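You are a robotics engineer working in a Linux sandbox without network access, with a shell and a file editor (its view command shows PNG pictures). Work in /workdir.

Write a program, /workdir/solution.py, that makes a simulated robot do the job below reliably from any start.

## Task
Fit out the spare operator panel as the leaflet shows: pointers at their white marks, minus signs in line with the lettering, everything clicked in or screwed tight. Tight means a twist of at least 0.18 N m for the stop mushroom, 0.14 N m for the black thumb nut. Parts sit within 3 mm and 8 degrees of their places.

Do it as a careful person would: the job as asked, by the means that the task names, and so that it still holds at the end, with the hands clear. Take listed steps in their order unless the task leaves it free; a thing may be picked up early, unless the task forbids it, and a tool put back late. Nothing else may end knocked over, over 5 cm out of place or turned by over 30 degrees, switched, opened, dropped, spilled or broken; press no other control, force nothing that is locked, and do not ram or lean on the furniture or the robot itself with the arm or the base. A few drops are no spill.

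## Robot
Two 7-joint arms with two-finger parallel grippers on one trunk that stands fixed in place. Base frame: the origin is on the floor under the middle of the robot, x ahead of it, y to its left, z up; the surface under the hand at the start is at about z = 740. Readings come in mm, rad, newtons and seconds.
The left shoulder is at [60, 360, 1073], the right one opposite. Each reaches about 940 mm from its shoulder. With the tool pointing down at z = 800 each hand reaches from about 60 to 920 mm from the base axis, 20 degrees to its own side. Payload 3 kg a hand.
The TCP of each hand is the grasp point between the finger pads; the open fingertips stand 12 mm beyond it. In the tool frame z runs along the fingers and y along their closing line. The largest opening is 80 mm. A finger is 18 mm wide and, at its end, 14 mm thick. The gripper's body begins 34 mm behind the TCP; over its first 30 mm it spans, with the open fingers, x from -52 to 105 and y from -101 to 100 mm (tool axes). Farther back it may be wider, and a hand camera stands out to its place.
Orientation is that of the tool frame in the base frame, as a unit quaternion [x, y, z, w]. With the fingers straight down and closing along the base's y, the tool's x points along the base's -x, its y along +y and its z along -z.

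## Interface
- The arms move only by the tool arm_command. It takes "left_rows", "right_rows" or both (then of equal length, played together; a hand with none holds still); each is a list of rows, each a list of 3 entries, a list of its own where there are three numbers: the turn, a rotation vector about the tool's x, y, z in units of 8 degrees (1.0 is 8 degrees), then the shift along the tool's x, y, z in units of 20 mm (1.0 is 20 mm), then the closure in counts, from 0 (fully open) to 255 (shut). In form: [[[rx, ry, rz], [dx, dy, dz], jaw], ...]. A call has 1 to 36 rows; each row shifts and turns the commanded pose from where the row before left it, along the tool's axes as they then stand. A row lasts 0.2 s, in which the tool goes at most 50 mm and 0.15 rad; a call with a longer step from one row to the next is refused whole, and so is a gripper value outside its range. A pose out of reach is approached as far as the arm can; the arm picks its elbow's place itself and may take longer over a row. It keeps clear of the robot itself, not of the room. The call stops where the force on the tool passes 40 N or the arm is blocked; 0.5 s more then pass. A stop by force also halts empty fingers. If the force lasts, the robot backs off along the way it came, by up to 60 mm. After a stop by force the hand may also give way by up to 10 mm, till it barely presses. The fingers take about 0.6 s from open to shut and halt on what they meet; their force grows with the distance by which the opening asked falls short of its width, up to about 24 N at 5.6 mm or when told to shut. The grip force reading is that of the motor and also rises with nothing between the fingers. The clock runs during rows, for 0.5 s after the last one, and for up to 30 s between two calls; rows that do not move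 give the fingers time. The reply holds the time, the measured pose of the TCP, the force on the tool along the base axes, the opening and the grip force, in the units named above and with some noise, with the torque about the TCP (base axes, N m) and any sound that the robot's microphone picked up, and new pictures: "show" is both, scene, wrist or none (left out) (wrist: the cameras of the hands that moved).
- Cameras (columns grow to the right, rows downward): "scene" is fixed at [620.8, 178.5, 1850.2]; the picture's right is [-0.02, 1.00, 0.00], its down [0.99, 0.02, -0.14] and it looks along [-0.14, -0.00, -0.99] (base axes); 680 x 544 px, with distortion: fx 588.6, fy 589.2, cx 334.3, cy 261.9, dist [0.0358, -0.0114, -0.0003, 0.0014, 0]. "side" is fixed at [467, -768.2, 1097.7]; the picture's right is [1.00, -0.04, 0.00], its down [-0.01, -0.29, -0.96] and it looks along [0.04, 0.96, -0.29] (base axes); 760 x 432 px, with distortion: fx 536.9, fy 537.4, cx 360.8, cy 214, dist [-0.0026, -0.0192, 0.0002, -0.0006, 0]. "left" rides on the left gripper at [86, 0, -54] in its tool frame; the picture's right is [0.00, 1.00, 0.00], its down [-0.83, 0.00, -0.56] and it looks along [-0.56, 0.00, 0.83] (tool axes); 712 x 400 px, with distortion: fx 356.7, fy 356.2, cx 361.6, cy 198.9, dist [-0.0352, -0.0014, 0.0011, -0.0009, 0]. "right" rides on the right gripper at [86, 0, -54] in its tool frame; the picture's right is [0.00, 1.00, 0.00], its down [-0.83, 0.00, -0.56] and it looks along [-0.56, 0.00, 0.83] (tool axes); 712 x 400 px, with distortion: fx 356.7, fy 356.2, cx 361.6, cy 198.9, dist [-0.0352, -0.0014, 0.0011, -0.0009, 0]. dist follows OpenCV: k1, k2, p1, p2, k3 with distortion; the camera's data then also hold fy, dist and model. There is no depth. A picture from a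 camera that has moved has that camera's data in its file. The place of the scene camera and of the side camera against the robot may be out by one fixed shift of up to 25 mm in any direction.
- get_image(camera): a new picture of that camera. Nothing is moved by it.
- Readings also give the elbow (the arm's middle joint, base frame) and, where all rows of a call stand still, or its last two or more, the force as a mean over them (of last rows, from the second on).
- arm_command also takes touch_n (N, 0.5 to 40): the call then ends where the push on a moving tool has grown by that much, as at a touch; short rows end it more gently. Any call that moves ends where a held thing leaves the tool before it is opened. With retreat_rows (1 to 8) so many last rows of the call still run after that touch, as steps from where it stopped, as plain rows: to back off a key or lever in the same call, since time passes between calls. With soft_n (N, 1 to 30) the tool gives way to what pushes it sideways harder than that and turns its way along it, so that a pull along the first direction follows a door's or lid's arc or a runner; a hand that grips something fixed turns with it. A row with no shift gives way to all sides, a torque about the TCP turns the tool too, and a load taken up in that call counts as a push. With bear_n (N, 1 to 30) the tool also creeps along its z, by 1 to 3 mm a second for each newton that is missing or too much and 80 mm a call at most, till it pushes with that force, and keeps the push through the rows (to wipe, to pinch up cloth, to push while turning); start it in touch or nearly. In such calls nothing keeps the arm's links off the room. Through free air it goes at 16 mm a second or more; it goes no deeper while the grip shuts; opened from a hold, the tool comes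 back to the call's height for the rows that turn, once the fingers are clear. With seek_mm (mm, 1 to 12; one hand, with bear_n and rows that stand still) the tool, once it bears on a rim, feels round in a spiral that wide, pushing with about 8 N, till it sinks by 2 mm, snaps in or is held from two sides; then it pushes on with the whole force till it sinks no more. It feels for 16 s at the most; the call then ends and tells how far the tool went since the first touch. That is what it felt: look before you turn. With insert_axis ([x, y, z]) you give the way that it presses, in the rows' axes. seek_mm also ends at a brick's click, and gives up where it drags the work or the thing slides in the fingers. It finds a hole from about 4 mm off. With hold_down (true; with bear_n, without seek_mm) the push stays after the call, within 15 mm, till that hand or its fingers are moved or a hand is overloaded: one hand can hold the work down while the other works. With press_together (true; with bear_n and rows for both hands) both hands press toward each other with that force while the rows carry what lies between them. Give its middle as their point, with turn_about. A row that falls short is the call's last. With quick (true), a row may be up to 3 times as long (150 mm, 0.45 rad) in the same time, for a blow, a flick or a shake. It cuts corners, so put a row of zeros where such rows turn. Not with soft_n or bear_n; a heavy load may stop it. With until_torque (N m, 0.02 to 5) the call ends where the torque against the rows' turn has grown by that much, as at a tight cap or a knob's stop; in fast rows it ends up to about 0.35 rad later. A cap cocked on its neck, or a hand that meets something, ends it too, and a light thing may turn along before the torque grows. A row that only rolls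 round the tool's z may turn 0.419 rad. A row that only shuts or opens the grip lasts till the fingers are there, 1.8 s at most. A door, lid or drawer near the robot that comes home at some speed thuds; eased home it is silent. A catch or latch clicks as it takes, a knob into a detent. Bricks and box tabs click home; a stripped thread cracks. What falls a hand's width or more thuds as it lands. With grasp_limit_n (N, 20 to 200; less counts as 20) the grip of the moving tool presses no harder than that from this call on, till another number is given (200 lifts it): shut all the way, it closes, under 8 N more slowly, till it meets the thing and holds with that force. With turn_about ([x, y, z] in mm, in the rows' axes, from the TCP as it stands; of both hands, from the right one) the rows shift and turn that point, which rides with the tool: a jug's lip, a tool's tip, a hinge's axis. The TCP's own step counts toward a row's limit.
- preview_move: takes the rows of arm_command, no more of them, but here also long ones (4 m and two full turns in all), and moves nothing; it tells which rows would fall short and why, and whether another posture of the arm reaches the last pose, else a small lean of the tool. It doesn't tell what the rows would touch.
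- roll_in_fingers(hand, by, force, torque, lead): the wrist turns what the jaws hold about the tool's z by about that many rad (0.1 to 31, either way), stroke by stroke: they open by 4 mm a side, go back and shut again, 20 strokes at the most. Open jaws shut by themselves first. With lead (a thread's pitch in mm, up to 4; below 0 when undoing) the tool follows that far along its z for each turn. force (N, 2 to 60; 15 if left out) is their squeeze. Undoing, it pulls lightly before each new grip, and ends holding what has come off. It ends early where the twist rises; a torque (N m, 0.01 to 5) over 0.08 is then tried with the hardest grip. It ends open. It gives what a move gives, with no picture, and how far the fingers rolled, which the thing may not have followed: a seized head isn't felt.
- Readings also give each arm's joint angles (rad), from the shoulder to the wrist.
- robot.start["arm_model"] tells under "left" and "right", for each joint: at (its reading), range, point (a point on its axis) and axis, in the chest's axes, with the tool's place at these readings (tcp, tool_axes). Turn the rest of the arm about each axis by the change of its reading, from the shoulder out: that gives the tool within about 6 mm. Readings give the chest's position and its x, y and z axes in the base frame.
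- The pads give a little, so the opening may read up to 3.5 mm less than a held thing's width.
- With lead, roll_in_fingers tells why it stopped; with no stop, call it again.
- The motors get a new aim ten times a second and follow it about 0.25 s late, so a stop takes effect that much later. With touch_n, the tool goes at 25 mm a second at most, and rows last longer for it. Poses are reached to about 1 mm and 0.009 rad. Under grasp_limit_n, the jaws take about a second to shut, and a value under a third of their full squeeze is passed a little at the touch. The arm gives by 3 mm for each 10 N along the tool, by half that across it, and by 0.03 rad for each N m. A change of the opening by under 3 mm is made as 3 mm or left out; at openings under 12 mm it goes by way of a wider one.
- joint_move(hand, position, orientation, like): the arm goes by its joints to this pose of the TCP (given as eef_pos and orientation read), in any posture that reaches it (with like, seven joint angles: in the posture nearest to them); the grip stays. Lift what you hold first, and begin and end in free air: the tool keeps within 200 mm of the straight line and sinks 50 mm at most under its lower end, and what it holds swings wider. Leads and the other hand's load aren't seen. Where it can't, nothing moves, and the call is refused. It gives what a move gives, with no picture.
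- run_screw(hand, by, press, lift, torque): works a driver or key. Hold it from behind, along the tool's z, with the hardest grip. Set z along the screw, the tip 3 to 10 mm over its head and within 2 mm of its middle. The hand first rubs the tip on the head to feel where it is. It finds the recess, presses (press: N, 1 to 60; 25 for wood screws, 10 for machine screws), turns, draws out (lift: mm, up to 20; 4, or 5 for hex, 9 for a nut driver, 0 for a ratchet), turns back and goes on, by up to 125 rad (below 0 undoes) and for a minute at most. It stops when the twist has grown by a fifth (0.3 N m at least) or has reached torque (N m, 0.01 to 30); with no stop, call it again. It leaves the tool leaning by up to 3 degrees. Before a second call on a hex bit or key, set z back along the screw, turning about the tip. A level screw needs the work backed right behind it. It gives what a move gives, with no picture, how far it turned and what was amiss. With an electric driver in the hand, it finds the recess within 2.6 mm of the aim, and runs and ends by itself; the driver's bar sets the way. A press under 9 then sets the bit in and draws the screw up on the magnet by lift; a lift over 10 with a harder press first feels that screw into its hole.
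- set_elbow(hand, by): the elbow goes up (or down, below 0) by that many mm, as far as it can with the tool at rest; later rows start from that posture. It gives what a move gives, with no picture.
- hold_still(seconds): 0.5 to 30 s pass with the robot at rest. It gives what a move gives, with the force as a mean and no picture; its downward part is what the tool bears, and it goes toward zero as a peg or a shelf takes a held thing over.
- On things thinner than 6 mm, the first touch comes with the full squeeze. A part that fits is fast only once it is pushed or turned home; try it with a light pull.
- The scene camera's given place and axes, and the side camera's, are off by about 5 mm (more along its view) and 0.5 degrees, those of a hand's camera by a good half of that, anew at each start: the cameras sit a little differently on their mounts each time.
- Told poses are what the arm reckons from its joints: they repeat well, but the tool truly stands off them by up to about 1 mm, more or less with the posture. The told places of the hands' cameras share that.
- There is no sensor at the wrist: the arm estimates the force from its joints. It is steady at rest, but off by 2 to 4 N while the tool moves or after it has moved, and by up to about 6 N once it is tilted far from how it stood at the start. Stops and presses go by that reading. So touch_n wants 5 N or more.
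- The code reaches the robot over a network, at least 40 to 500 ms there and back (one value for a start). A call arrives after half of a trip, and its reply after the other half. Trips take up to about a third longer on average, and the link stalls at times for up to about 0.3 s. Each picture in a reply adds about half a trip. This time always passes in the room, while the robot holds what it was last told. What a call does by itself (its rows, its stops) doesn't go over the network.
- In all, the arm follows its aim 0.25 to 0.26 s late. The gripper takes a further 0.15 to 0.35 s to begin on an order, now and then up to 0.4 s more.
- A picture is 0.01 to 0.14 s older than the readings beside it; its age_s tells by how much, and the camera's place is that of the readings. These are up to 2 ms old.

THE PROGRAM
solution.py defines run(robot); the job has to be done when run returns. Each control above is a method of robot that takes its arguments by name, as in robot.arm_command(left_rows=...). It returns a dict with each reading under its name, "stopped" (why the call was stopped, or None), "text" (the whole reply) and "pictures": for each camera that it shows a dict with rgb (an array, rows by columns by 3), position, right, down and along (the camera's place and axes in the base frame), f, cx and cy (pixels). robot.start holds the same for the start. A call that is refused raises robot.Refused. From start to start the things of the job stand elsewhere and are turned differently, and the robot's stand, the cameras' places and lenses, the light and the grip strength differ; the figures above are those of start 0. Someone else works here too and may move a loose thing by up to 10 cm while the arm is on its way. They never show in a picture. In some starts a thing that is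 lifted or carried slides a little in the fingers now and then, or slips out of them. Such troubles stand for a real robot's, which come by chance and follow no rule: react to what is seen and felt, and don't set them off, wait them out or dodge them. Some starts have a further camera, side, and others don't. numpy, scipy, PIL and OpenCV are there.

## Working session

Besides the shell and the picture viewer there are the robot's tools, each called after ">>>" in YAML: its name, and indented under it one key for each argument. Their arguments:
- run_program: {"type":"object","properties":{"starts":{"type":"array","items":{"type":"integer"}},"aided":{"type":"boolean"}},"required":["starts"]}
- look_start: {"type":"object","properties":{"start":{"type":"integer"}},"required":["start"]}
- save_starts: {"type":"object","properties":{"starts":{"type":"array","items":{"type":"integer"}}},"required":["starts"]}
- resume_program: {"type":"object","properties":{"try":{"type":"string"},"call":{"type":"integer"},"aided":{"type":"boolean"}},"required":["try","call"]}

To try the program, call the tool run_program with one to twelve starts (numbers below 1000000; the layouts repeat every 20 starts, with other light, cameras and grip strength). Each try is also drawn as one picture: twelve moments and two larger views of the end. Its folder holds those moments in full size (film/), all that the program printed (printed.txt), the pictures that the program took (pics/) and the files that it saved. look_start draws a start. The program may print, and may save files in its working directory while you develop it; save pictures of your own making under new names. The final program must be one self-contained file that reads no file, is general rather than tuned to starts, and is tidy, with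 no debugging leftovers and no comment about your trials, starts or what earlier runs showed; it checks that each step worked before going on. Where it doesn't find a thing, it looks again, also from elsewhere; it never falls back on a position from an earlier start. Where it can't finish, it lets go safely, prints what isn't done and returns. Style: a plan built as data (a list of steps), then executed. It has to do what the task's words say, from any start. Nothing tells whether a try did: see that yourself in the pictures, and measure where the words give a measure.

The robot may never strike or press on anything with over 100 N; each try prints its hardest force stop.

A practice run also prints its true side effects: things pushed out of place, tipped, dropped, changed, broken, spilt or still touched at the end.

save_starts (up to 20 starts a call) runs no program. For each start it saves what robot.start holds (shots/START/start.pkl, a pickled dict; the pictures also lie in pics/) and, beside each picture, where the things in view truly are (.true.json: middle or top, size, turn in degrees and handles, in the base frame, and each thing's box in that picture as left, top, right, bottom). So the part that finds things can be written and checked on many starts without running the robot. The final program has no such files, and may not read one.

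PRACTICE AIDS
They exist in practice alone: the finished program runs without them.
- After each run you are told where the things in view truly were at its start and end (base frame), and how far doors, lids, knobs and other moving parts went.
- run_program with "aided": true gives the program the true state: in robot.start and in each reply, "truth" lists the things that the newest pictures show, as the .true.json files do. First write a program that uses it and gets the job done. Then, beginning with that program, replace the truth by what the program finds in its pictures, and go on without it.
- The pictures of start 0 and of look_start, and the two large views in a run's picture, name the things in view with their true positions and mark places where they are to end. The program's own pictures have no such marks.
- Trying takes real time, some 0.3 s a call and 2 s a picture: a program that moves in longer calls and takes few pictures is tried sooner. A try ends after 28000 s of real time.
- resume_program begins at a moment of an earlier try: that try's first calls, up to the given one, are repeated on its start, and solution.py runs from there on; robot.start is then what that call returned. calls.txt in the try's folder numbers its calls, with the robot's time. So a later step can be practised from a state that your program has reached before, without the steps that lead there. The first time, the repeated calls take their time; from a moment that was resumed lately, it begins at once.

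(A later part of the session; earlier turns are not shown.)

View /tmp/end44c.png

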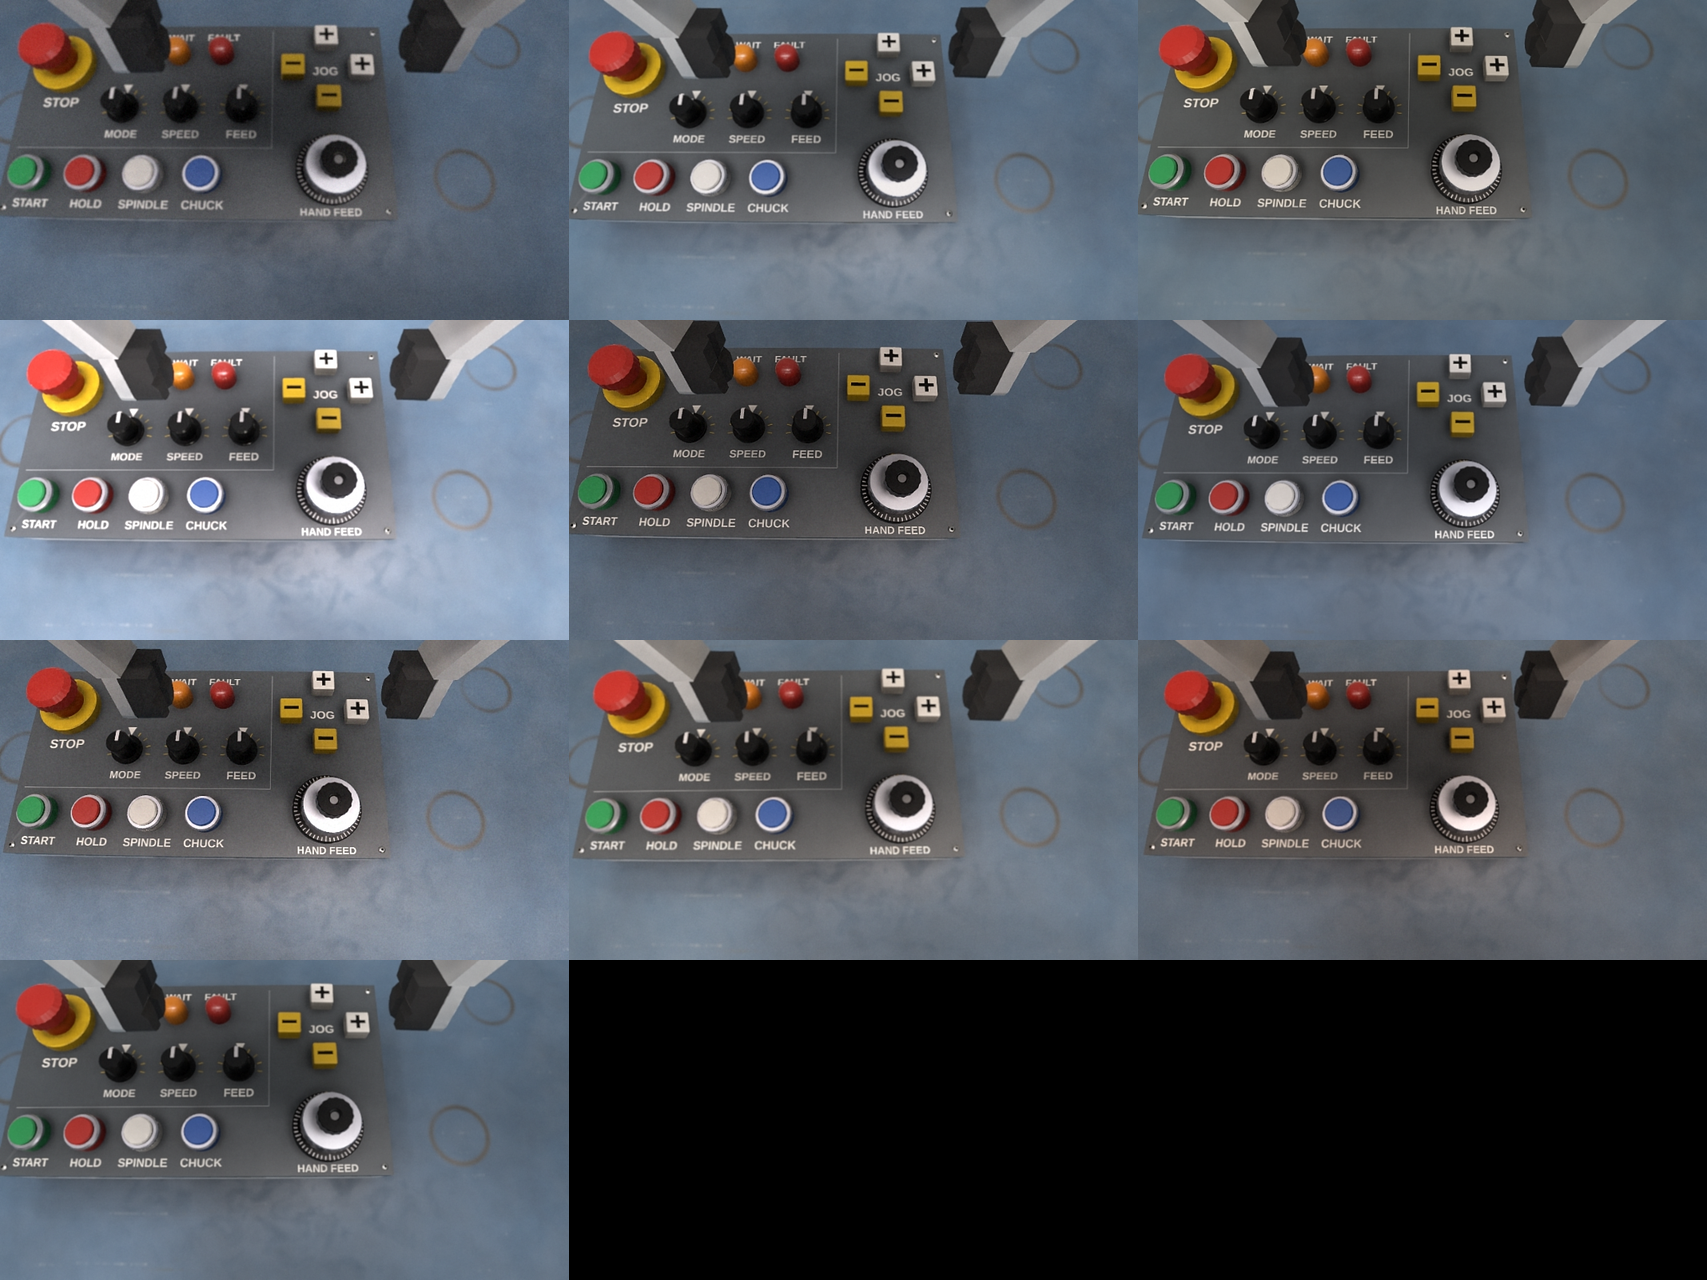

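```bash
cd /workdir; grep -n "def feel" -A28 dev/src/60_arm.py; grep -n "def move" -A32 dev/src/60_arm.py; head -150 runs/044_start301/calls.txt | tail -120 | tr '\n' ';'
```

```text
152:    def feel(self, p, R, step, touch, slack):
153-        """Move till within slack of a pose, or till a touch is felt twice at one place; tells whether it got there."""
154-        for _ in range(4):
155-            before = self.p
156-            stop = self.move(p, R, step=step, rest=1, touch_n=touch) or ""
157-            if np.linalg.norm(self.p - p) < slack or np.linalg.norm(self.p - before) < 2 or "blocked" in stop:
158-                break
159-        return np.linalg.norm(self.p - p) < slack
160-
161-    def settle(self, p, R):
162-        """Go to a pose close by and make up for what the arm falls short."""
163-        for _ in range(3):
164-            if not self.is_at(p, R, 0.35, 0.4):
165-                self.move(p, R, step=25, rest=1)
166-
167-    def repose(self, p, R):
168-        """Go to a pose by the joints, into the usual posture, if the robot finds a way."""
169-        position, axes = self.calibration.base(p, R)
170-        before = self.joints  # dev
171-        with suppress(self.robot.Refused):
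172-            self.read(self.robot.joint_move(hand=self.side, position=position.tolist(), like=self.chain.solve(p, R)[0].tolist(),
173-                                            orientation=Rotation.from_matrix(axes).as_quat().tolist()))
174-        note("   reposed" if self.joints is not before else "   REFUSED", p, before, self.joints)  # dev
175-
176-    def push(self, force, z):
177-        """Press down with about that force, on something that holds the TCP at height z."""
178-        self.rise(z - self.p[2] - (force - max(self.force[2], 0)) / STIFFNESS, step=1.5, rest=2)
179-
180-    def seek(self):
143:    def move(self, p, R=None, step=45, rest=0, **options):
144-        poses = self.way(p, self.R if R is None else R, step=step)
145-        rows = [[(turn_of(a.T @ b) / 8).tolist(), (a.T @ (to - at) / 20).tolist(), self.jaw]
146-                for (at, a), (to, b) in zip(poses, poses[1:])]
147-        return self.play(rows + self.still(rest), **options)
148-
149-    def rise(self, by, **options):
150-        return self.move(self.p + by * UP, **options)
151-
152-    def feel(self, p, R, step, touch, slack):
153-        """Move till within slack of a pose, or till a touch is felt twice at one place; tells whether it got there."""
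154-        for _ in range(4):
155-            before = self.p
156-            stop = self.move(p, R, step=step, rest=1, touch_n=touch) or ""
157-            if np.linalg.norm(self.p - p) < slack or np.linalg.norm(self.p - before) < 2 or "blocked" in stop:
158-                break
159-        return np.linalg.norm(self.p - p) < slack
160-
161-    def settle(self, p, R):
162-        """Go to a pose close by and make up for what the arm falls short."""
163-        for _ in range(3):
164-            if not self.is_at(p, R, 0.35, 0.4):
165-                self.move(p, R, step=25, rest=1)
166-
167-    def repose(self, p, R):
168-        """Go to a pose by the joints, into the usual posture, if the robot finds a way."""
169-        position, axes = self.calibration.base(p, R)
170-        before = self.joints  # dev
171-        with suppress(self.robot.Refused):
172-            self.read(self.robot.joint_move(hand=self.side, position=position.tolist(), like=self.chain.solve(p, R)[0].tolist(),
173-                                            orientation=Rotation.from_matrix(axes).as_quat().tolist()))
174-        note("   reposed" if self.joints is not before else "   REFUSED", p, before, self.joints)  # dev
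175-
31 68.5 s arm_command;32 70.2 s arm_command;33 70.4 s get_image;34 72.8 s arm_command;35 73.1 s get_image;36 75.5 s arm_command;37 75.7 s get_image;38 79.1 s arm_command;39 79.3 s get_image;40 82.0 s arm_command;41 84.4 s joint_move;42 84.7 s get_image;43 90.9 s arm_command;44 92.9 s joint_move;45 93.1 s get_image;46 98.6 s arm_command;47 100.5 s arm_command;48 100.7 s get_image;49 103.4 s arm_command;50 103.7 s get_image;51 106.0 s arm_command;52 106.2 s get_image;53 109.8 s arm_command;54 110.0 s get_image;55 113.0 s arm_command;56 115.8 s arm_command;57 116.0 s get_image;58 119.5 s arm_command;59 119.7 s get_image;60 123.0 s arm_command;61 123.2 s get_image;62 127.4 s arm_command;63 129.2 s arm_command;64 129.5 s get_image;65 156.8 s arm_command;66 157.1 s get_image;67 166.2 s arm_command;68 167.5 s arm_command;69 168.6 s arm_command;70 168.8 s get_image;71 170.2 s arm_command;72 171.3 s arm_command;73 173.7 s arm_command;74 175.4 s arm_command;75 176.7 s arm_command;76 180.0 s arm_command;77 183.9 s arm_command;78 185.1 s arm_command;79 186.2 s arm_command;80 187.3 s arm_command;81 187.6 s get_image;82 188.8 s arm_command;83 189.9 s arm_command;84 191.3 s arm_command;85 193.6 s arm_command;86 195.3 s arm_command;87 196.2 s arm_command;88 199.8 s arm_command;89 201.9 s arm_command;90 202.1 s get_image;91 205.5 s arm_command;92 209.7 s arm_command;93 211.1 s arm_command;94 212.2 s arm_command;95 213.3 s arm_command;96 214.4 s arm_command;97 214.7 s get_image;98 216.1 s arm_command;99 217.2 s arm_command;100 218.3 s arm_command;101 220.6 s arm_command;102 222.3 s arm_command;103 223.7 s arm_command;104 229.0 s arm_command;105 231.7 s arm_command;106 232.9 s arm_command;107 234.0 s arm_command;108 235.1 s arm_command;109 235.3 s get_image;110 236.6 s arm_command;111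 237.7 s arm_command;112 238.8 s arm_command;113 241.5 s arm_command;114 243.2 s arm_command;115 244.7 s arm_command;116 246.8 s arm_command;117 250.1 s arm_command;118 250.3 s get_image;119 254.5 s arm_command;120 255.8 s arm_command;121 256.9 s arm_command;122 257.2 s get_image;123 258.6 s arm_command;124 260.7 s arm_command;125 262.4 s arm_command;126 263.4 s arm_command;127 264.7 s arm_command;128 266.7 s arm_command;129 267.9 s arm_command;130 269.0 s arm_command;131 270.1 s arm_command;132 270.3 s get_image;133 271.6 s arm_command;134 273.7 s arm_command;135 275.3 s arm_command;136 278.0 s arm_command;137 278.9 s arm_command;138 281.3 s arm_command;139 282.4 s arm_command;140 282.6 s get_image;141 286.1 s arm_command;142 290.0 s arm_command;143 292.7 s joint_move;144 292.9 s get_image;145 295.8 s arm_command;146 300.0 s arm_command;147 301.4 s arm_command;148 302.5 s arm_command;149 303.6 s arm_command;150 304.7 s arm_command;
```

>>> run_program:
  starts: [310,311,312,313,314,315,316,317,318,319]

```text
start 310: the program ran to its end; ended at 1679 s after 827 calls; force stops 0; side effects: none; picture: runs/045_start310/film.png
truly, at the start (base frame, mm): stop collar middle [742.0, 135.0, 745.0], turned -34.0 degrees; scale ring middle [442.0, -73.0, 744.0], turned 117.0 degrees; hand feed wheel middle [777.0, -279.0, 748.0], turned 48.0 degrees; green lamp lens middle [515.0, 220.0, 751.0], turned 16.0 degrees; orange lamp lens middle [766.0, 64.0, 751.0], turned -82.0 degrees; red lamp lens middle [470.0, 3.0, 751.0], turned 110.0 degrees; green push button middle [443.0, 118.0, 753.0], turned 178.0 degrees; red push button middle [565.0, 243.0, 753.0], turned -157.0 degrees; white push button middle [631.0, 399.0, 753.0], turned -135.0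 degrees; blue push button middle [457.0, 305.0, 753.0], turned -84.0 degrees; pointer knob middle [754.0, 274.0, 749.0], turned 163.0 degrees; pointer knob middle [702.0, 288.0, 749.0], turned -178.0 degrees; pointer knob middle [752.0, -381.0, 749.0], turned -13.0 degrees; white plus keycap middle [684.0, -340.0, 750.0], turned 84.0 degrees; yellow minus keycap middle [787.0, -11.0, 750.0], turned 20.0 degrees; yellow minus keycap middle [680.0, -277.0, 750.0], turned -131.0 degrees
truly, at the end (base frame, mm): stop collar middle [672.0, 125.0, 791.0], turned 11.0 degrees; scale ring middle [575.0, -111.0, 790.0], turned 116.0 degrees; hand feed wheel middle [575.0, -112.0, 804.0], turned 49.0 degrees; green lamp lens middle [683.0, 62.0, 790.0], turned 112.0 degrees; orange lamp lens middle [683.0, 22.0, 790.0], turned 94.0 degrees; red lamp lens middle [683.0, -18.0, 790.0], turned 104.0 degrees; green push button middle [570.0, 135.0, 788.0], turned 178.0 degrees; red push button middle [570.0, 87.0, 788.0], turned -157.0 degrees; white push button middle [570.0, 39.0, 788.0], turned -135.0 degrees; blue push button middle [570.0, -9.0, 788.0], turned -84.0 degrees; pointer knob middle [629.0, 14.0, 798.0], turned -89.0 degrees; pointer knob middle [629.0, 66.0, 798.0], turned -90.0 degrees; pointer knob middle [629.0, -38.0, 798.0], turned -89.0 degrees; white plus keycap middle [697.0, -112.0, 788.0], turned 90.0 degrees; yellow minus keycap middle [667.0, -82.0, 788.0], turned -90.0 degrees; yellow minus keycap middle [637.0, -112.0, 788.0], turned -90.0 degrees
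Trying again: the part slipped out of the fingers.
The panel is fitted out.

start 311: the program ran to its end; ended at 1666 s after 828 calls; force stops 0; side effects: none; picture: runs/045_start311/film.png
truly, at the start (base frame, mm): stop collar middle [748.0, 252.0, 745.0], turned 179.0 degrees; scale ring middle [446.0, -175.0, 744.0], turned -118.0 degrees; hand feed wheel middle [506.0, -387.0, 748.0], turned 124.0 degrees; green lamp lens middle [727.0, 76.0, 751.0], turned -128.0 degrees; orange lamp lens middle [631.0, 241.0, 751.0], turned 103.0 degrees; red lamp lens middle [670.0, 326.0, 751.0], turned 156.0 degrees; green push button middle [581.0, 333.0, 753.0], turned 57.0 degrees; red push button middle [702.0, 27.0, 753.0], turned -160.0 degrees; white push button middle [526.0, 306.0, 753.0], turned -20.0 degrees; blue push button middle [391.0, 106.0, 753.0], turned 179.0 degrees; pointer knob middle [624.0, 423.0, 749.0], turned -168.0 degrees; pointer knob middle [732.0, 316.0, 749.0], turned 80.0 degrees; pointer knob middle [623.0, -274.0, 749.0], turned 0.0 degrees; white plus keycap middle [569.0, -348.0, 750.0], turned 171.0 degrees; yellow minus keycap middle [750.0, -40.0, 750.0], turned 78.0 degrees; yellow minus keycap middle [736.0, -201.0, 750.0], turned -71.0 degrees
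truly, at the end (base frame, mm): stop collar middle [623.0, 127.0, 791.0], turned -166.0 degrees; scale ring middle [525.0, -111.0, 790.0], turned -118.0 degrees; hand feed wheel middle [524.0, -112.0, 804.0], turned 124.0 degrees; green lamp lens middle [633.0, 62.0, 790.0], turned -41.0 degrees; orange lamp lens middle [633.0, 22.0, 790.0], turned 91.0 degrees; red lamp lens middle [633.0, -18.0, 790.0], turned 83.0 degrees; green push button middle [520.0, 135.0, 788.0], turned 56.0 degrees; red push button middle [520.0, 87.0, 788.0], turned -100.0 degrees; white push button middle [520.0, 39.0, 788.0], turned -20.0 degrees; blue push button middle [520.0, -9.0, 788.0], turned -180.0 degrees; pointer knob middle [579.0, -38.0, 798.0], turned -89.0 degrees; pointer knob middle [579.0, 66.0, 798.0], turned -90.0 degrees; pointer knob middle [579.0, 14.0, 798.0], turned -89.0 degrees; white plus keycap middle [617.0, -142.0, 788.0], turned -180.0 degrees; yellow minus keycap middle [617.0, -82.0, 788.0], turned 91.0 degrees; yellow minus keycap middle [587.0, -112.0, 788.0], turned -90.0 degrees
Trying again: the knob isn't where it was.
The panel is fitted out.

start 312: the program ran to its end; ended at 1518 s after 801 calls; force stops 0; side effects: none; picture: runs/045_start312/film.png
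truly, at the start (base frame, mm): stop collar middle [592.0, 288.0, 745.0], turned 31.0 degrees; scale ring middle [715.0, -293.0, 744.0], turned -108.0 degrees; hand feed wheel middle [654.0, -456.0, 748.0], turned -67.0 degrees; green lamp lens middle [694.0, 57.0, 751.0], turned -175.0 degrees; orange lamp lens middle [651.0, 127.0, 751.0], turned -70.0 degrees; red lamp lens middle [440.0, 100.0, 751.0], turned 157.0 degrees; green push button middle [526.0, 162.0, 753.0], turned -56.0 degrees; red push button middle [769.0, 323.0, 753.0], turned -62.0 degrees; white push button middle [719.0, 111.0, 753.0], turned -166.0 degrees; blue push button middle [748.0, 267.0, 753.0], turned -153.0 degrees; pointer knob middle [729.0, -42.0, 749.0], turned -100.0 degrees; pointer knob middle [631.0, 209.0, 749.0], turned 13.0 degrees; pointer knob middle [390.0, -122.0, 749.0], turned -56.0 degrees; white plus keycap middle [690.0, -223.0, 750.0], turned 178.0 degrees; yellow minus keycap middle [785.0, -362.0, 750.0], turned 177.0 degrees; yellow minus keycap middle [573.0, -354.0, 750.0], turned -2.0 degrees
truly, at the end (base frame, mm): stop collar middle [623.0, 25.0, 791.0], turned 46.0 degrees; scale ring middle [525.0, -212.0, 790.0], turned -108.0 degrees; hand feed wheel middle [525.0, -211.0, 804.0], turned -67.0 degrees; green lamp lens middle [633.0, -38.0, 790.0], turned 89.0 degrees; orange lamp lens middle [633.0, -78.0, 790.0], turned 97.0 degrees; red lamp lens middle [633.0, -118.0, 790.0], turned -71.0 degrees; green push button middle [520.0, 35.0, 788.0], turned -55.0 degrees; red push button middle [520.0, -13.0, 788.0], turned -32.0 degrees; white push button middle [520.0, -61.0, 788.0], turned 135.0 degrees; blue push button middle [520.0,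 -109.0, 788.0], turned 177.0 degrees; pointer knob middle [579.0, -34.0, 798.0], turned -89.0 degrees; pointer knob middle [579.0, -138.0, 798.0], turned -89.0 degrees; pointer knob middle [579.0, -86.0, 798.0], turned -91.0 degrees; white plus keycap middle [647.0, -212.0, 788.0], turned -90.0 degrees; yellow minus keycap middle [587.0, -212.0, 788.0], turned -89.0 degrees; yellow minus keycap middle [617.0, -182.0, 788.0], turned -90.0 degrees
Trying again: the plus keycap isn't where it was.
The panel is fitted out.

start 313: the program ran to its end; ended at 1483 s after 767 calls; force stops 0; side effects: none; picture: runs/045_start313/film.png
truly, at the start (base frame, mm): stop collar middle [758.0, 10.0, 745.0], turned -118.0 degrees; scale ring middle [738.0, -346.0, 744.0], turned 108.0 degrees; hand feed wheel middle [458.0, -140.0, 748.0], turned 143.0 degrees; green lamp lens middle [785.0, 430.0, 751.0], turned 30.0 degrees; orange lamp lens middle [444.0, 88.0, 751.0], turned 108.0 degrees; red lamp lens middle [509.0, 245.0, 751.0], turned -14.0 degrees; green push button middle [334.0, 123.0, 753.0], turned -123.0 degrees; red push button middle [714.0, 336.0, 753.0], turned -93.0 degrees; white push button middle [766.0, 194.0, 753.0], turned -32.0 degrees; blue push button middle [453.0, -32.0, 753.0], turned 75.0 degrees; pointer knob middle [483.0, 339.0, 749.0], turned -80.0 degrees; pointer knob middle [612.0, 311.0, 749.0], turned 12.0 degrees; pointer knob middle [547.0, -271.0, 749.0], turned 31.0 degrees; white plus keycap middle [495.0, -389.0, 750.0], turned 167.0 degrees; yellow minus keycap middle [363.0, -185.0, 750.0], turned -139.0 degrees; yellow minus keycap middle [595.0, -435.0, 750.0], turned 154.0 degrees
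truly, at the end (base frame, mm): stop collar middle [674.0, 126.0, 791.0], turned -70.0 degrees; scale ring middle [575.0, -112.0, 790.0], turned 108.0 degrees; hand feed wheel middle [575.0, -113.0, 804.0], turned 128.0 degrees; green lamp lens middle [683.0, 62.0, 790.0], turned 103.0 degrees; orange lamp lens middle [683.0, 22.0, 790.0], turned 92.0 degrees; red lamp lens middle [683.0, -18.0, 790.0], turned 92.0 degrees; green push button middle [570.0, 135.0, 788.0], turned -124.0 degrees; red push button middle [570.0, 87.0, 788.0], turned -153.0 degrees; white push button middle [570.0, 39.0, 788.0], turned -77.0 degrees; blue push button middle [570.0, -9.0, 788.0], turned 61.0 degrees; pointer knob middle [629.0, -38.0, 798.0], turned -90.0 degrees; pointer knob middle [629.0, 66.0, 798.0], turned -90.0 degrees; pointer knob middle [629.0, 14.0, 798.0], turned -90.0 degrees; white plus keycap middle [667.0, -142.0, 788.0], turned 179.0 degrees; yellow minus keycap middle [667.0, -82.0, 788.0], turned -90.0 degrees; yellow minus keycap middle [637.0, -112.0, 788.0], turned -90.0 degrees
The panel is fitted out.

start 314: the program ran to its end; ended at 1502 s after 778 calls; force stops 1, the hardest at 40 N; side effects: none; picture: runs/045_start314/film.png
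truly, at the start (base frame, mm): stop collar middle [687.0, 286.0, 745.0], turned -75.0 degrees; scale ring middle [660.0, -245.0, 744.0], turned -8.0 degrees; hand feed wheel middle [505.0, -332.0, 748.0], turned 178.0 degrees; green lamp lens middle [529.0, 490.0, 751.0], turned -139.0 degrees; orange lamp lens middle [804.0, 405.0, 751.0], turned 156.0 degrees; red lamp lens middle [650.0, 358.0, 751.0], turned 49.0 degrees; green push button middle [711.0, 206.0, 753.0], turned -131.0 degrees; red push button middle [439.0, 133.0, 753.0], turned -121.0 degrees; white push button middle [591.0, 313.0, 753.0], turned -167.0 degrees; blue push button middle [733.0, 75.0, 753.0], turned -113.0 degrees; pointer knob middle [562.0, 412.0, 749.0], turned 128.0 degrees; pointer knob middle [486.0, 394.0, 749.0], turned -58.0 degrees; pointer knob middle [404.0, -46.0, 749.0], turned 119.0 degrees; white plus keycap middle [390.0, 2.0, 750.0], turned 153.0 degrees; yellow minus keycap middle [702.0, -128.0, 750.0], turned -122.0 degrees; yellow minus keycap middle [640.0, -159.0, 750.0], turned -25.0 degrees
truly, at the end (base frame, mm): stop collar middle [622.0, 176.0, 791.0], turned -60.0 degrees; scale ring middle [525.0, -62.0, 790.0], turned -7.0 degrees; hand feed wheel middle [526.0, -62.0, 804.0], turned 178.0 degrees; green lamp lens middle [633.0, 112.0, 790.0], turned 124.0 degrees; orange lamp lens middle [633.0, 72.0, 790.0], turned 84.0 degrees; red lamp lens middle [633.0, 32.0, 790.0], turned 124.0 degrees; green push button middle [520.0, 185.0, 788.0], turned -131.0 degrees; red push button middle [520.0, 137.0, 788.0], turned -166.0 degrees; white push button middle [520.0, 89.0, 788.0], turned -167.0 degrees; blue push button middle [520.0, 41.0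, 788.0], turned -83.0 degrees; pointer knob middle [579.0, 64.0, 798.0], turned -90.0 degrees; pointer knob middle [579.0, 12.0, 798.0], turned -91.0 degrees; pointer knob middle [579.0, 116.0, 798.0], turned -90.0 degrees; white plus keycap middle [617.0, -92.0, 788.0], turned -179.0 degrees; yellow minus keycap middle [587.0, -62.0, 788.0], turned -90.0 degrees; yellow minus keycap middle [617.0, -32.0, 788.0], turned -91.0 degrees
The panel is fitted out.

start 315: the program ran to its end; ended at 1772 s after 886 calls; force stops 0; side effects: none; picture: runs/045_start315/film.png
truly, at the start (base frame, mm): stop collar middle [787.0, 360.0, 745.0], turned 81.0 degrees; scale ring middle [863.0, -231.0, 744.0], turned 173.0 degrees; hand feed wheel middle [894.0, -93.0, 748.0], turned 100.0 degrees; green lamp lens middle [854.0, 482.0, 751.0], turned -66.0 degrees; orange lamp lens middle [542.0, -9.0, 751.0], turned 76.0 degrees; red lamp lens middle [906.0, 155.0, 751.0], turned -2.0 degrees; green push button middle [613.0, 473.0, 753.0], turned -60.0 degrees; red push button middle [929.0, 375.0, 753.0], turned -117.0 degrees; white push button middle [619.0, 122.0, 753.0], turned 113.0 degrees; blue push button middle [620.0, 268.0, 753.0], turned -102.0 degrees; pointer knob middle [680.0, 289.0, 749.0], turned 165.0 degrees; pointer knob middle [544.0, 277.0, 749.0], turned 152.0 degrees; pointer knob middle [456.0, -248.0, 749.0], turned -130.0 degrees; white plus keycap middle [791.0, -174.0, 750.0], turned -40.0 degrees; yellow minus keycap middle [619.0, -267.0, 750.0], turned 144.0 degrees; yellow minus keycap middle [552.0, 35.0, 750.0], turned 128.0 degrees
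truly, at the end (base frame, mm): stop collar middle [773.0, 175.0, 791.0], turned 96.0 degrees; scale ring middle [675.0, -62.0, 790.0], turned 158.0 degrees; hand feed wheel middle [675.0, -62.0, 804.0], turned 39.0 degrees; green lamp lens middle [783.0, 112.0, 790.0], turned 99.0 degrees; orange lamp lens middle [783.0, 72.0, 790.0], turned 100.0 degrees; red lamp lens middle [783.0, 32.0, 790.0], turned 102.0 degrees; green push button middle [670.0, 185.0, 788.0], turned -59.0 degrees; red push button middle [670.0, 137.0, 788.0], turned -72.0 degrees; white push button middle [670.0, 89.0, 788.0], turned 53.0 degrees; blue push button middle [670.0, 41.0, 788.0], turned -117.0 degrees; pointer knob middle [729.0, 116.0, 798.0], turned -92.0 degrees; pointer knob middle [729.0, 64.0, 798.0], turned -88.0 degrees; pointer knob middle [729.0, 12.0, 798.0], turned -90.0 degrees; white plus keycap middle [797.0, -62.0, 788.0], turned 0.0 degrees; yellow minus keycap middle [737.0, -62.0, 788.0], turned 90.0 degrees; yellow minus keycap middle [767.0, -32.0, 788.0], turned 90.0 degrees
Trying again: the white button isn't where it was.
The panel is fitted out.

start 316: the program ran to its end; ended at 1476 s after 765 calls; force stops 4, the hardest at 41 N; side effects: none; picture: runs/045_start316/film.png
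truly, at the start (base frame, mm): stop collar middle [504.0, 426.0, 745.0], turned 63.0 degrees; scale ring middle [795.0, -456.0, 744.0], turned -147.0 degrees; hand feed wheel middle [454.0, -389.0, 748.0], turned -101.0 degrees; green lamp lens middle [404.0, 227.0, 751.0], turned 0.0 degrees; orange lamp lens middle [694.0, 18.0, 751.0], turned 59.0 degrees; red lamp lens middle [284.0, 252.0, 751.0], turned -57.0 degrees; green push button middle [522.0, 344.0, 753.0], turned 97.0 degrees; red push button middle [667.0, 181.0, 753.0], turned 125.0 degrees; white push button middle [720.0, 117.0, 753.0], turned 24.0 degrees; blue push button middle [512.0, 230.0, 753.0], turned -76.0 degrees; pointer knob middle [593.0, 215.0, 749.0], turned -25.0 degrees; pointer knob middle [389.0, 63.0, 749.0], turned -82.0 degrees; pointer knob middle [634.0, -360.0, 749.0], turned 89.0 degrees; white plus keycap middle [720.0, -189.0, 750.0], turned 79.0 degrees; yellow minus keycap middle [674.0, -249.0, 750.0], turned -5.0 degrees; yellow minus keycap middle [399.0, -228.0, 750.0], turned -172.0 degrees
truly, at the end (base frame, mm): stop collar middle [623.0, 76.0, 791.0], turned 78.0 degrees; scale ring middle [525.0, -162.0, 790.0], turned -146.0 degrees; hand feed wheel middle [524.0, -161.0, 804.0], turned -86.0 degrees; green lamp lens middle [633.0, 12.0, 790.0], turned 100.0 degrees; orange lamp lens middle [633.0, -28.0, 790.0], turned 124.0 degrees; red lamp lens middle [633.0, -68.0, 790.0], turned 136.0 degrees; green push button middle [520.0, 85.0, 788.0], turned 95.0 degrees; red push button middle [520.0, 37.0, 788.0], turned 126.0 degrees; white push button middle [520.0, -11.0, 788.0], turned -5.0 degrees; blue push button middle [520.0, -59.0, 788.0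], turned -92.0 degrees; pointer knob middle [579.0, 16.0, 798.0], turned -91.0 degrees; pointer knob middle [579.0, -36.0, 798.0], turned -91.0 degrees; pointer knob middle [579.0, -88.0, 798.0], turned -89.0 degrees; white plus keycap middle [647.0, -162.0, 788.0], turned 90.0 degrees; yellow minus keycap middle [617.0, -132.0, 788.0], turned 90.0 degrees; yellow minus keycap middle [587.0, -162.0, 788.0], turned -89.0 degrees
Trying again: the knob isn't where it was.
Trying again: the plus keycap couldn't be made out.
Trying again: the thumb nut didn't go in.
Stopped: the thumb nut couldn't be put aside.
Not done: thumb nut

start 317: the program ran to its end; ended at 2016 s after 880 calls; force stops 0; side effects: none; picture: runs/045_start317/film.png
truly, at the start (base frame, mm): stop collar middle [766.0, -24.0, 745.0], turned 123.0 degrees; scale ring middle [804.0, -376.0, 744.0], turned -112.0 degrees; hand feed wheel middle [701.0, -274.0, 748.0], turned -32.0 degrees; green lamp lens middle [522.0, 138.0, 751.0], turned -105.0 degrees; orange lamp lens middle [850.0, 224.0, 751.0], turned -178.0 degrees; red lamp lens middle [492.0, 237.0, 751.0], turned -151.0 degrees; green push button middle [442.0, 197.0, 753.0], turned 97.0 degrees; red push button middle [512.0, -67.0, 753.0], turned -86.0 degrees; white push button middle [771.0, 75.0, 753.0], turned -99.0 degrees; blue push button middle [488.0, 19.0, 753.0], turned -135.0 degrees; pointer knob middle [618.0, 420.0, 749.0], turned -128.0 degrees; pointer knob middle [468.0, 114.0, 749.0], turned 120.0 degrees; pointer knob middle [637.0, -368.0, 749.0], turned -9.0 degrees; white plus keycap middle [789.0, -98.0, 750.0], turned -61.0 degrees; yellow minus keycap middle [512.0, -205.0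, 750.0], turned 153.0 degrees; yellow minus keycap middle [761.0, -155.0, 750.0], turned -163.0 degrees
truly, at the end (base frame, mm): stop collar middle [674.0, 75.0, 791.0], turned 48.0 degrees; scale ring middle [575.0, -162.0, 790.0], turned -112.0 degrees; hand feed wheel middle [575.0, -161.0, 804.0], turned -2.0 degrees; green lamp lens middle [683.0, 12.0, 790.0], turned 131.0 degrees; orange lamp lens middle [683.0, -28.0, 790.0], turned 102.0 degrees; red lamp lens middle [683.0, -68.0, 790.0], turned 104.0 degrees; green push button middle [570.0, 85.0, 788.0], turned 97.0 degrees; red push button middle [570.0, 37.0, 788.0], turned -26.0 degrees; white push button middle [570.0, -11.0, 788.0], turned -84.0 degrees; blue push button middle [570.0, -59.0, 788.0], turned 180.0 degrees; pointer knob middle [629.0, -88.0, 798.0], turned -91.0 degrees; pointer knob middle [629.0, 16.0, 798.0], turned -90.0 degrees; pointer knob middle [629.0, -36.0, 798.0], turned -90.0 degrees; white plus keycap middle [697.0, -162.0, 788.0], turned -90.0 degrees; yellow minus keycap middle [637.0, -162.0, 788.0], turned 90.0 degrees; yellow minus keycap middle [667.0, -132.0, 788.0], turned -90.0 degrees
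The panel is fitted out.

start 318: the program ran to its end; ended at 1805 s after 817 calls; force stops 0; side effects: none; picture: runs/045_start318/film.png
truly, at the start (base frame, mm): stop collar middle [675.0, 507.0, 745.0], turned -71.0 degrees; scale ring middle [639.0, -215.0, 744.0], turned 64.0 degrees; hand feed wheel middle [415.0, -222.0, 748.0], turned -38.0 degrees; green lamp lens middle [700.0, 431.0, 751.0], turned 36.0 degrees; orange lamp lens middle [793.0, 321.0, 751.0], turned -162.0 degrees; red lamp lens middle [789.0, 29.0, 751.0], turned -127.0 degrees; green push button middle [515.0, 187.0, 753.0], turned 155.0 degrees; red push button middle [523.0, 440.0, 753.0], turned -15.0 degrees; white push button middle [733.0, 351.0, 753.0], turned -132.0 degrees; blue push button middle [780.0, 244.0, 753.0], turned -143.0 degrees; pointer knob middle [482.0, 319.0, 749.0], turned 72.0 degrees; pointer knob middle [651.0, 272.0, 749.0], turned -149.0 degrees; pointer knob middle [501.0, -179.0, 749.0], turned 134.0 degrees; white plus keycap middle [436.0, -39.0, 750.0], turned -120.0 degrees; yellow minus keycap middle [717.0, -257.0, 750.0], turned -147.0 degrees; yellow minus keycap middle [448.0, 98.0, 750.0], turned 36.0 degrees
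truly, at the end (base frame, mm): stop collar middle [672.0, 177.0, 791.0], turned -56.0 degrees; scale ring middle [575.0, -62.0, 790.0], turned 19.0 degrees; hand feed wheel middle [574.0, -62.0, 804.0], turned -23.0 degrees; green lamp lens middle [683.0, 112.0, 790.0], turned 116.0 degrees; orange lamp lens middle [683.0, 72.0, 790.0], turned 117.0 degrees; red lamp lens middle [683.0, 32.0, 790.0], turned 118.0 degrees; green push button middle [570.0, 185.0, 788.0], turned 155.0 degrees; red push button middle [570.0, 137.0, 788.0], turned -74.0 degrees; white push button middle [570.0, 89.0, 788.0], turned -133.0 degrees; blue push button middle [570.0, 41.0, 788.0], turned -157.0 degrees; pointer knob middle [629.0, 64.0, 798.0], turned -90.0 degrees; pointer knob middle [629.0, 116.0, 798.0], turned -89.0 degrees; pointer knob middle [629.0, 12.0, 798.0], turned -91.0 degrees; white plus keycap middle [697.0, -62.0, 788.0], turned -90.0 degrees; yellow minus keycap middle [667.0, -32.0, 788.0], turned -90.0 degrees; yellow minus keycap middle [637.0, -62.0, 788.0], turned -90.0 degrees
The panel is fitted out.

start 319: the program ran to its end; ended at 1552 s after 809 calls; force stops 1, the hardest at 40 N; side effects: none; picture: runs/045_start319/film.png
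truly, at the start (base frame, mm): stop collar middle [721.0, 195.0, 745.0], turned 126.0 degrees; scale ring middle [773.0, -225.0, 744.0], turned 179.0 degrees; hand feed wheel middle [679.0, -261.0, 748.0], turned -38.0 degrees; green lamp lens middle [714.0, 320.0, 751.0], turned -80.0 degrees; orange lamp lens middle [440.0, 101.0, 751.0], turned -37.0 degrees; red lamp lens middle [740.0, 395.0, 751.0], turned 97.0 degrees; green push button middle [604.0, 219.0, 753.0], turned -9.0 degrees; red push button middle [791.0, 47.0, 753.0], turned -11.0 degrees; white push button middle [413.0, 295.0, 753.0], turned 47.0 degrees; blue push button middle [523.0, 317.0, 753.0], turned -128.0 degrees; pointer knob middle [503.0, 202.0, 749.0], turned -143.0 degrees; pointer knob middle [614.0, 323.0, 749.0], turned -121.0 degrees; pointer knob middle [430.0, -158.0, 749.0], turned -52.0 degrees; white plus keycap middle [747.0, -62.0, 750.0], turned 43.0 degrees; yellow minus keycap middle [767.0, -159.0, 750.0], turned 71.0 degrees; yellow minus keycap middle [444.0, 18.0, 750.0], turned 129.0 degrees
truly, at the end (base frame, mm): stop collar middle [674.0, 127.0, 791.0], turned 126.0 degrees; scale ring middle [575.0, -112.0, 790.0], turned 179.0 degrees; hand feed wheel middle [575.0, -111.0, 804.0], turned -38.0 degrees; green lamp lens middle [683.0, 62.0, 790.0], turned 143.0 degrees; orange lamp lens middle [683.0, 22.0, 790.0], turned -66.0 degrees; red lamp lens middle [683.0, -18.0, 790.0], turned 90.0 degrees; green push button middle [570.0, 135.0, 788.0], turned -23.0 degrees; red push button middle [570.0, 87.0, 788.0], turned -69.0 degrees; white push button middle [570.0, 39.0, 788.0], turned 47.0 degrees; blue push button middle [570.0, -9.0, 788.0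], turned -128.0 degrees; pointer knob middle [629.0, 66.0, 798.0], turned -92.0 degrees; pointer knob middle [629.0, -38.0, 798.0], turned -89.0 degrees; pointer knob middle [629.0, 14.0, 798.0], turned -91.0 degrees; white plus keycap middle [697.0, -112.0, 788.0], turned 90.0 degrees; yellow minus keycap middle [667.0, -82.0, 788.0], turned 89.0 degrees; yellow minus keycap middle [637.0, -112.0, 788.0], turned 89.0 degrees
Trying again: the red button isn't where it was.
The panel is fitted out.
```

```bash
cd /workdir; tail -60 runs/045_start316/calls.txt | tr '\n' ';'; echo; ls runs/045_start316/pics/*.png | sort -V | tail -14; cat dev/src/60_arm.py
```

```text
705 1278.8 s arm_command;706 1279.9 s arm_command;707 1282.1 s arm_command;708 1283.8 s arm_command;709 1284.9 s arm_command;710 1286.0 s arm_command;711 1287.1 s arm_command;712 1307.5 s roll_in_fingers;713 1308.7 s arm_command;714 1339.2 s roll_in_fingers;715 1340.3 s arm_command;716 1341.5 s arm_command;717 1371.2 s roll_in_fingers;718 1372.3 s arm_command;719 1373.4 s arm_command;720 1374.5 s arm_command;721 1387.1 s roll_in_fingers;722 1388.2 s arm_command;723 1389.3 s arm_command;724 1390.4 s arm_command;725 1403.7 s roll_in_fingers;726 1404.6 s arm_command;727 1404.8 s get_image;728 1414.7 s arm_command;729 1417.4 s arm_command;730 1417.6 s get_image;731 1423.3 s arm_command;732 1424.6 s arm_command;733 1425.7 s arm_command;734 1425.9 s get_image;735 1427.3 s arm_command;736 1428.4 s arm_command;737 1429.5 s arm_command;738 1431.5 s arm_command;739 1433.2 s arm_command;740 1434.6 s arm_command;741 1436.7 s arm_command;742 1438.4 s arm_command;743 1439.5 s arm_command;744 1440.6 s arm_command;745 1441.7 s arm_command;746 1442.0 s get_image;747 1443.2 s arm_command;748 1444.3 s arm_command;749 1445.4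 s arm_command;750 1447.3 s arm_command;751 1448.7 s arm_command;752 1453.8 s arm_command;753 1459.5 s arm_command;754 1460.8 s arm_command;755 1462.3 s arm_command;756 1463.6 s arm_command;757 1465.1 s arm_command;758 1466.4 s arm_command;759 1467.8 s arm_command;760 1469.2 s arm_command;761 1470.4 s arm_command;762 1472.0 s arm_command;763 1473.1 s arm_command;764 1476.0 s arm_command;
runs/045_start316/pics/705_left.png
runs/045_start316/pics/716_left.png
runs/045_start316/pics/721_left.png
runs/045_start316/pics/725_right.png
runs/045_start316/pics/729_right.png
runs/045_start316/pics/739_right.png
runs/045_start316/pics/746_right.png
runs/045_start316/pics/750_left.png
runs/045_start316/pics/754_left.png
runs/045_start316/pics/764_left.png
runs/045_start316/pics/789_left.png
runs/045_start316/pics/793_right.png
runs/045_start316/pics/797_right.png
runs/045_start316/pics/809_right.png
# ---------------------------------------------------------------- the arms

RESTING = np.array([0.2, 0.0, 0.0, 2.1, 0.0, 1.0, 0.0])
FINGERTIP = 12   # how far the fingers reach beyond the TCP
STIFFNESS = 2.4  # N for each mm that the arm is asked to go beyond what it meets


class Trouble(Exception):
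    """Something didn't work out, but another attempt may."""


class Stuck(Exception):
    """The job can't go on."""


class Chain:
    """An arm's joints, to tell ahead which poses it reaches and with how much to spare."""

    def __init__(self, model, chest, calibration):
        self.at, self.limits = np.array(model["at"], float), np.array(model["range"], float)
        self.points, axes = calibration.local(np.add(model["point"], chest), np.transpose(model["axis"]))
        self.tcp, self.tool = calibration.local(np.add(model["tcp"], chest), np.transpose(model["tool_axes"]))
        self.axes = axes.T
        self.limits[2] = -1.3, 1.3                          # the elbow stays up,
        self.limits[3, 0], self.limits[5, 0] = 0.55, 0.05  # and neither it nor the wrist gets straight

    def forward(self, joints):
        R, shift, axes, points = np.eye(3), np.zeros(3), [], []
        for axis, point, angle in zip(self.axes, self.points, joints - self.at):
            axes.append(R @ axis)
            points.append(R @ point + shift)
            R = R @ cv2.Rodrigues(axis * angle)[0]
            shift = points[-1] - R @ point
        return R @ self.tcp + shift, R @ self.tool, np.array(axes), np.array(points)

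    def solve(self, p, R):
        """The joint angles for a pose in the usual posture, elbow up, and the least margin to a joint's end."""
        joints, (low, high) = RESTING.copy(), self.limits.T
        joints[6] = np.radians(heading((self.forward(joints)[1].T @ R)[:, 0])) * np.sign(self.axes[6] @ self.tool[:, 2])
        for _ in range(25):
            at, axes_now, axes, points = self.forward(joints)
            error = np.r_[(p - at) / 300, cv2.Rodrigues(R @ axes_now.T)[0][:, 0]]
            jacobian = np.c_[np.cross(axes, at - points) / 300, axes].T
            pull = -0.3 * joints * [0, 0, 1, 0, 0.3, 0, 0]
            step = pull + jacobian.T @ np.linalg.solve(jacobian @ jacobian.T + 0.002 * np.eye(6), error - jacobian @ pull)
            joints += step / max(1, abs(step).max() / 0.5)
            joints[:6] = np.clip(joints, low, high)[:6]
            if abs(error).max() < 0.003:
                break
        joints[6] = wrapped(joints[6] - self.limits[6].mean(), 2 * np.pi) + self.limits[6].mean()
        margin = np.minimum(joints - low, high - joints).min()
        return joints, margin if abs(error).max() < 0.01 else -1.0

    def wrist(self, p, R):
        """Points on the housing of the wrist, which bulges to one side, for a pose of the tool."""
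        axes, points = self.forward(self.solve(p, R)[0])[2:]
        frame = np.array([axes[4], np.cross(axes[5], axes[4]), axes[5]])
        return np.vstack([ring(52, side, n=20) for side in range(-50, 131, 15)]) @ frame + points[5]

    def sweep(self, joints, p, R):
        """The poses that the tool passes when the joints go straight from these angles to a pose."""
        return [self.forward(angles)[:2] for angles in np.linspace(joints, self.solve(p, R)[0], 9)]


class Arm:
    def __init__(self, robot, side):
        self.robot, self.side, self.sign = robot, side, 1 if side == "left" else -1
        self.jaw, self.reply = 0, robot.start
        self.clicked = False            # a part was heard to snap in, and not to pop out again
        self.hold, self.grip = None, 0  # the held part in the tool's frame, and the opening on it
        self.troubled = []              # poses at which something went wrong
        self.adopt(Calibration(np.zeros(6), ROUGH_PANEL))

    def adopt(self, calibration):
        self.calibration = calibration
        self.chain = Chain(self.robot.start["arm_model"][self.side], self.robot.start["chest position"], calibration)
        self.read(self.reply)

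    def read(self, reply):
        self.reply = reply
        p, quaternion, self.force, self.joints = (np.array(reply[f"{self.side}_{name}"], float) for name in
                                                  ("eef_pos", "orientation", "contact_force", "joint angles"))
        self.p, self.R = self.calibration.local(p, Rotation.from_quat(quaternion).as_matrix())
        self.opening, self.squeeze = reply[f"{self.side}_width"], reply[f"{self.side}_finger_force"]
        heard = "".join(line for line in reply["text"].splitlines() if line.startswith("heard"))
        if "snap" in heard or "pop" in heard:
            self.clicked = heard.rfind("snap") > heard.rfind("pop")
        if heard: note("   ", heard)  # dev

    @property
    def held(self):
        return Part(self.hold.name, self.p + self.R @ self.hold.p, self.R @ self.hold.R)

    def bearing(self, p):
        return heading(p - self.chain.points[0])

    def across(self, p):
        """How far points lie beyond the robot's middle, on the other arm's side."""
        return -self.sign * (p[..., 1] + self.calibration.origin[1])

    def margin(self, p, R):
        return self.chain.solve(p, R)[1]

    def strain(self, p, R):
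        """A cost for how hard the pose and the space above it are to reach, and for trouble met near it."""
        margin = self.margin(p, R)
        margin = min(margin, self.margin(p + 100 * UP, R)) if margin > 0.03 else margin
        wrist = p - 200 * R[:, 2]
        crossing = max(self.across(wrist) - 80, 0) / np.clip(wrist[0] - self.chain.points[0, 0] - 320, 25, 200)
        troubles = sum(np.hypot(*(p - at)[:2]) < 30 and np.trace(axes.T @ R) > 2.9 for at, axes in self.troubled)
        return 0.08 / margin + crossing + 2 * troubles if margin > 0.03 else np.inf

    def is_at(self, p, R, mm, degrees):
        return np.linalg.norm(p - self.p) < mm and np.linalg.norm(turn_of(self.R.T @ R)) < degrees

    def is_wound(self):
        """Whether the joints have drifted from the usual posture."""
        joints, margin = self.chain.solve(self.p, self.R)
        return margin > 0 and abs(joints - self.joints).max() > 0.45

    def way(self, p, R, start=None, step=45):
        """The poses of a straight move. In a long one the tool turns the way that its joints allow."""
        start = self.p if start is None else start
        between = [] if self.is_at(np.r_[p[:2], self.p[2]], R, 150, 12) else self.chain.sweep(self.joints, p, R)[1:-1]
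        keys = Rotation.from_matrix([self.R, *(axes for _, axes in between), R])
        turning = np.degrees((keys[:-1].inv() * keys[1:]).magnitude().max()) * (len(keys) - 1)
        shares = np.linspace(0, 1, 1 + int(np.ceil(max(np.linalg.norm(p - start) / step, turning / 8.2, 1))))
        return list(zip(start + np.outer(shares, p - start), Slerp(np.linspace(0, 1, len(keys)), keys)(shares).as_matrix()))

    def play(self, rows, **options):
        """Run rows; gives why they were stopped, or None."""
        for first in range(0, len(rows), 36):
            self.read(self.robot.arm_command(**{f"{self.side}_rows": rows[first:first + 36]}, **options))
            if self.reply["stopped"]:
                if "as much as was asked" not in self.reply["stopped"] and "it sank" not in self.reply["stopped"]: note("   STOPPED:", self.reply["stopped"][:130], self.p, self.force)  # dev
                break
        if "out of reach" in self.reply["text"]: note("   ", [l for l in self.reply["text"].splitlines() if "out of reach" in l][0][:200], self.joints)  # dev
        return self.reply["stopped"]

    def still(self, rows):
        return [[[0, 0, 0], [0, 0, 0], self.jaw]] * rows

    def move(self, p, R=None, step=45, rest=0, **options):
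        poses = self.way(p, self.R if R is None else R, step=step)
        rows = [[(turn_of(a.T @ b) / 8).tolist(), (a.T @ (to - at) / 20).tolist(), self.jaw]
                for (at, a), (to, b) in zip(poses, poses[1:])]
        return self.play(rows + self.still(rest), **options)

    def rise(self, by, **options):
        return self.move(self.p + by * UP, **options)

    def feel(self, p, R, step, touch, slack):
        """Move till within slack of a pose, or till a touch is felt twice at one place; tells whether it got there."""
        for _ in range(4):
            before = self.p
            stop = self.move(p, R, step=step, rest=1, touch_n=touch) or ""
            if np.linalg.norm(self.p - p) < slack or np.linalg.norm(self.p - before) < 2 or "blocked" in stop:
                break
        return np.linalg.norm(self.p - p) < slack

    def settle(self, p, R):
        """Go to a pose close by and make up for what the arm falls short."""
        for _ in range(3):
            if not self.is_at(p, R, 0.35, 0.4):
                self.move(p, R, step=25, rest=1)

    def repose(self, p, R):
        """Go to a pose by the joints, into the usual posture, if the robot finds a way."""
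        position, axes = self.calibration.base(p, R)
        before = self.joints  # dev
        with suppress(self.robot.Refused):
            self.read(self.robot.joint_move(hand=self.side, position=position.tolist(), like=self.chain.solve(p, R)[0].tolist(),
                                            orientation=Rotation.from_matrix(axes).as_quat().tolist()))
        note("   reposed" if self.joints is not before else "   REFUSED", p, before, self.joints)  # dev

    def push(self, force, z):
        """Press down with about that force, on something that holds the TCP at height z."""
        self.rise(z - self.p[2] - (force - max(self.force[2], 0)) / STIFFNESS, step=1.5, rest=2)

    def seek(self):
        self.play(self.still(3), bear_n=10, seek_mm=4, insert_axis=(-self.R[2]).tolist())

    def roll(self, by, **options):
        """Turn what lies between the fingers; gives how far, and whether it got tight."""
        self.read(self.robot.roll_in_fingers(hand=self.side, by=by, **options))
        self.open_to(self.opening + 1)
        note("   roll", self.p, [l[:150] for l in self.reply["text"].splitlines() if not l.startswith(("left_", "right_", "chest", "time"))])  # dev
        return self.reply["fingers rolled"], "rose to the torque" in self.reply["text"]

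    def open_to(self, width):
        """Set the opening that the next rows ask for."""
        self.jaw = int(np.clip(255 * (1 - width / 80), 0, 255))

    def set_fingers(self, width):
        self.open_to(width)
        if self.play(self.still(3)):  # the fingertips rub on something
            self.rise(1, rest=3)

    def holds_on(self):
        """Shut the fingers once more, to tell whether the part is still between them."""
        self.set_fingers(0)
        if self.opening < 0.5 * self.grip:
            self.hold = None
        return self.hold is not None

    def release(self, width):
        """Open the fingers till they are free."""
        for extra in (0, 0, 4, 8):
            self.set_fingers(width + extra)
            if self.squeeze < 8 and self.opening > min(width, 80) - 2.5:
                break
            note("   not free", self.opening, width, self.squeeze)  # dev
        self.hold = None

    def look(self):
        reply = self.robot.get_image(camera=self.side)
        self.truth = reply.get("truth")  # dev
        return View(reply["pictures"][self.side], self.opening, self.calibration)
```

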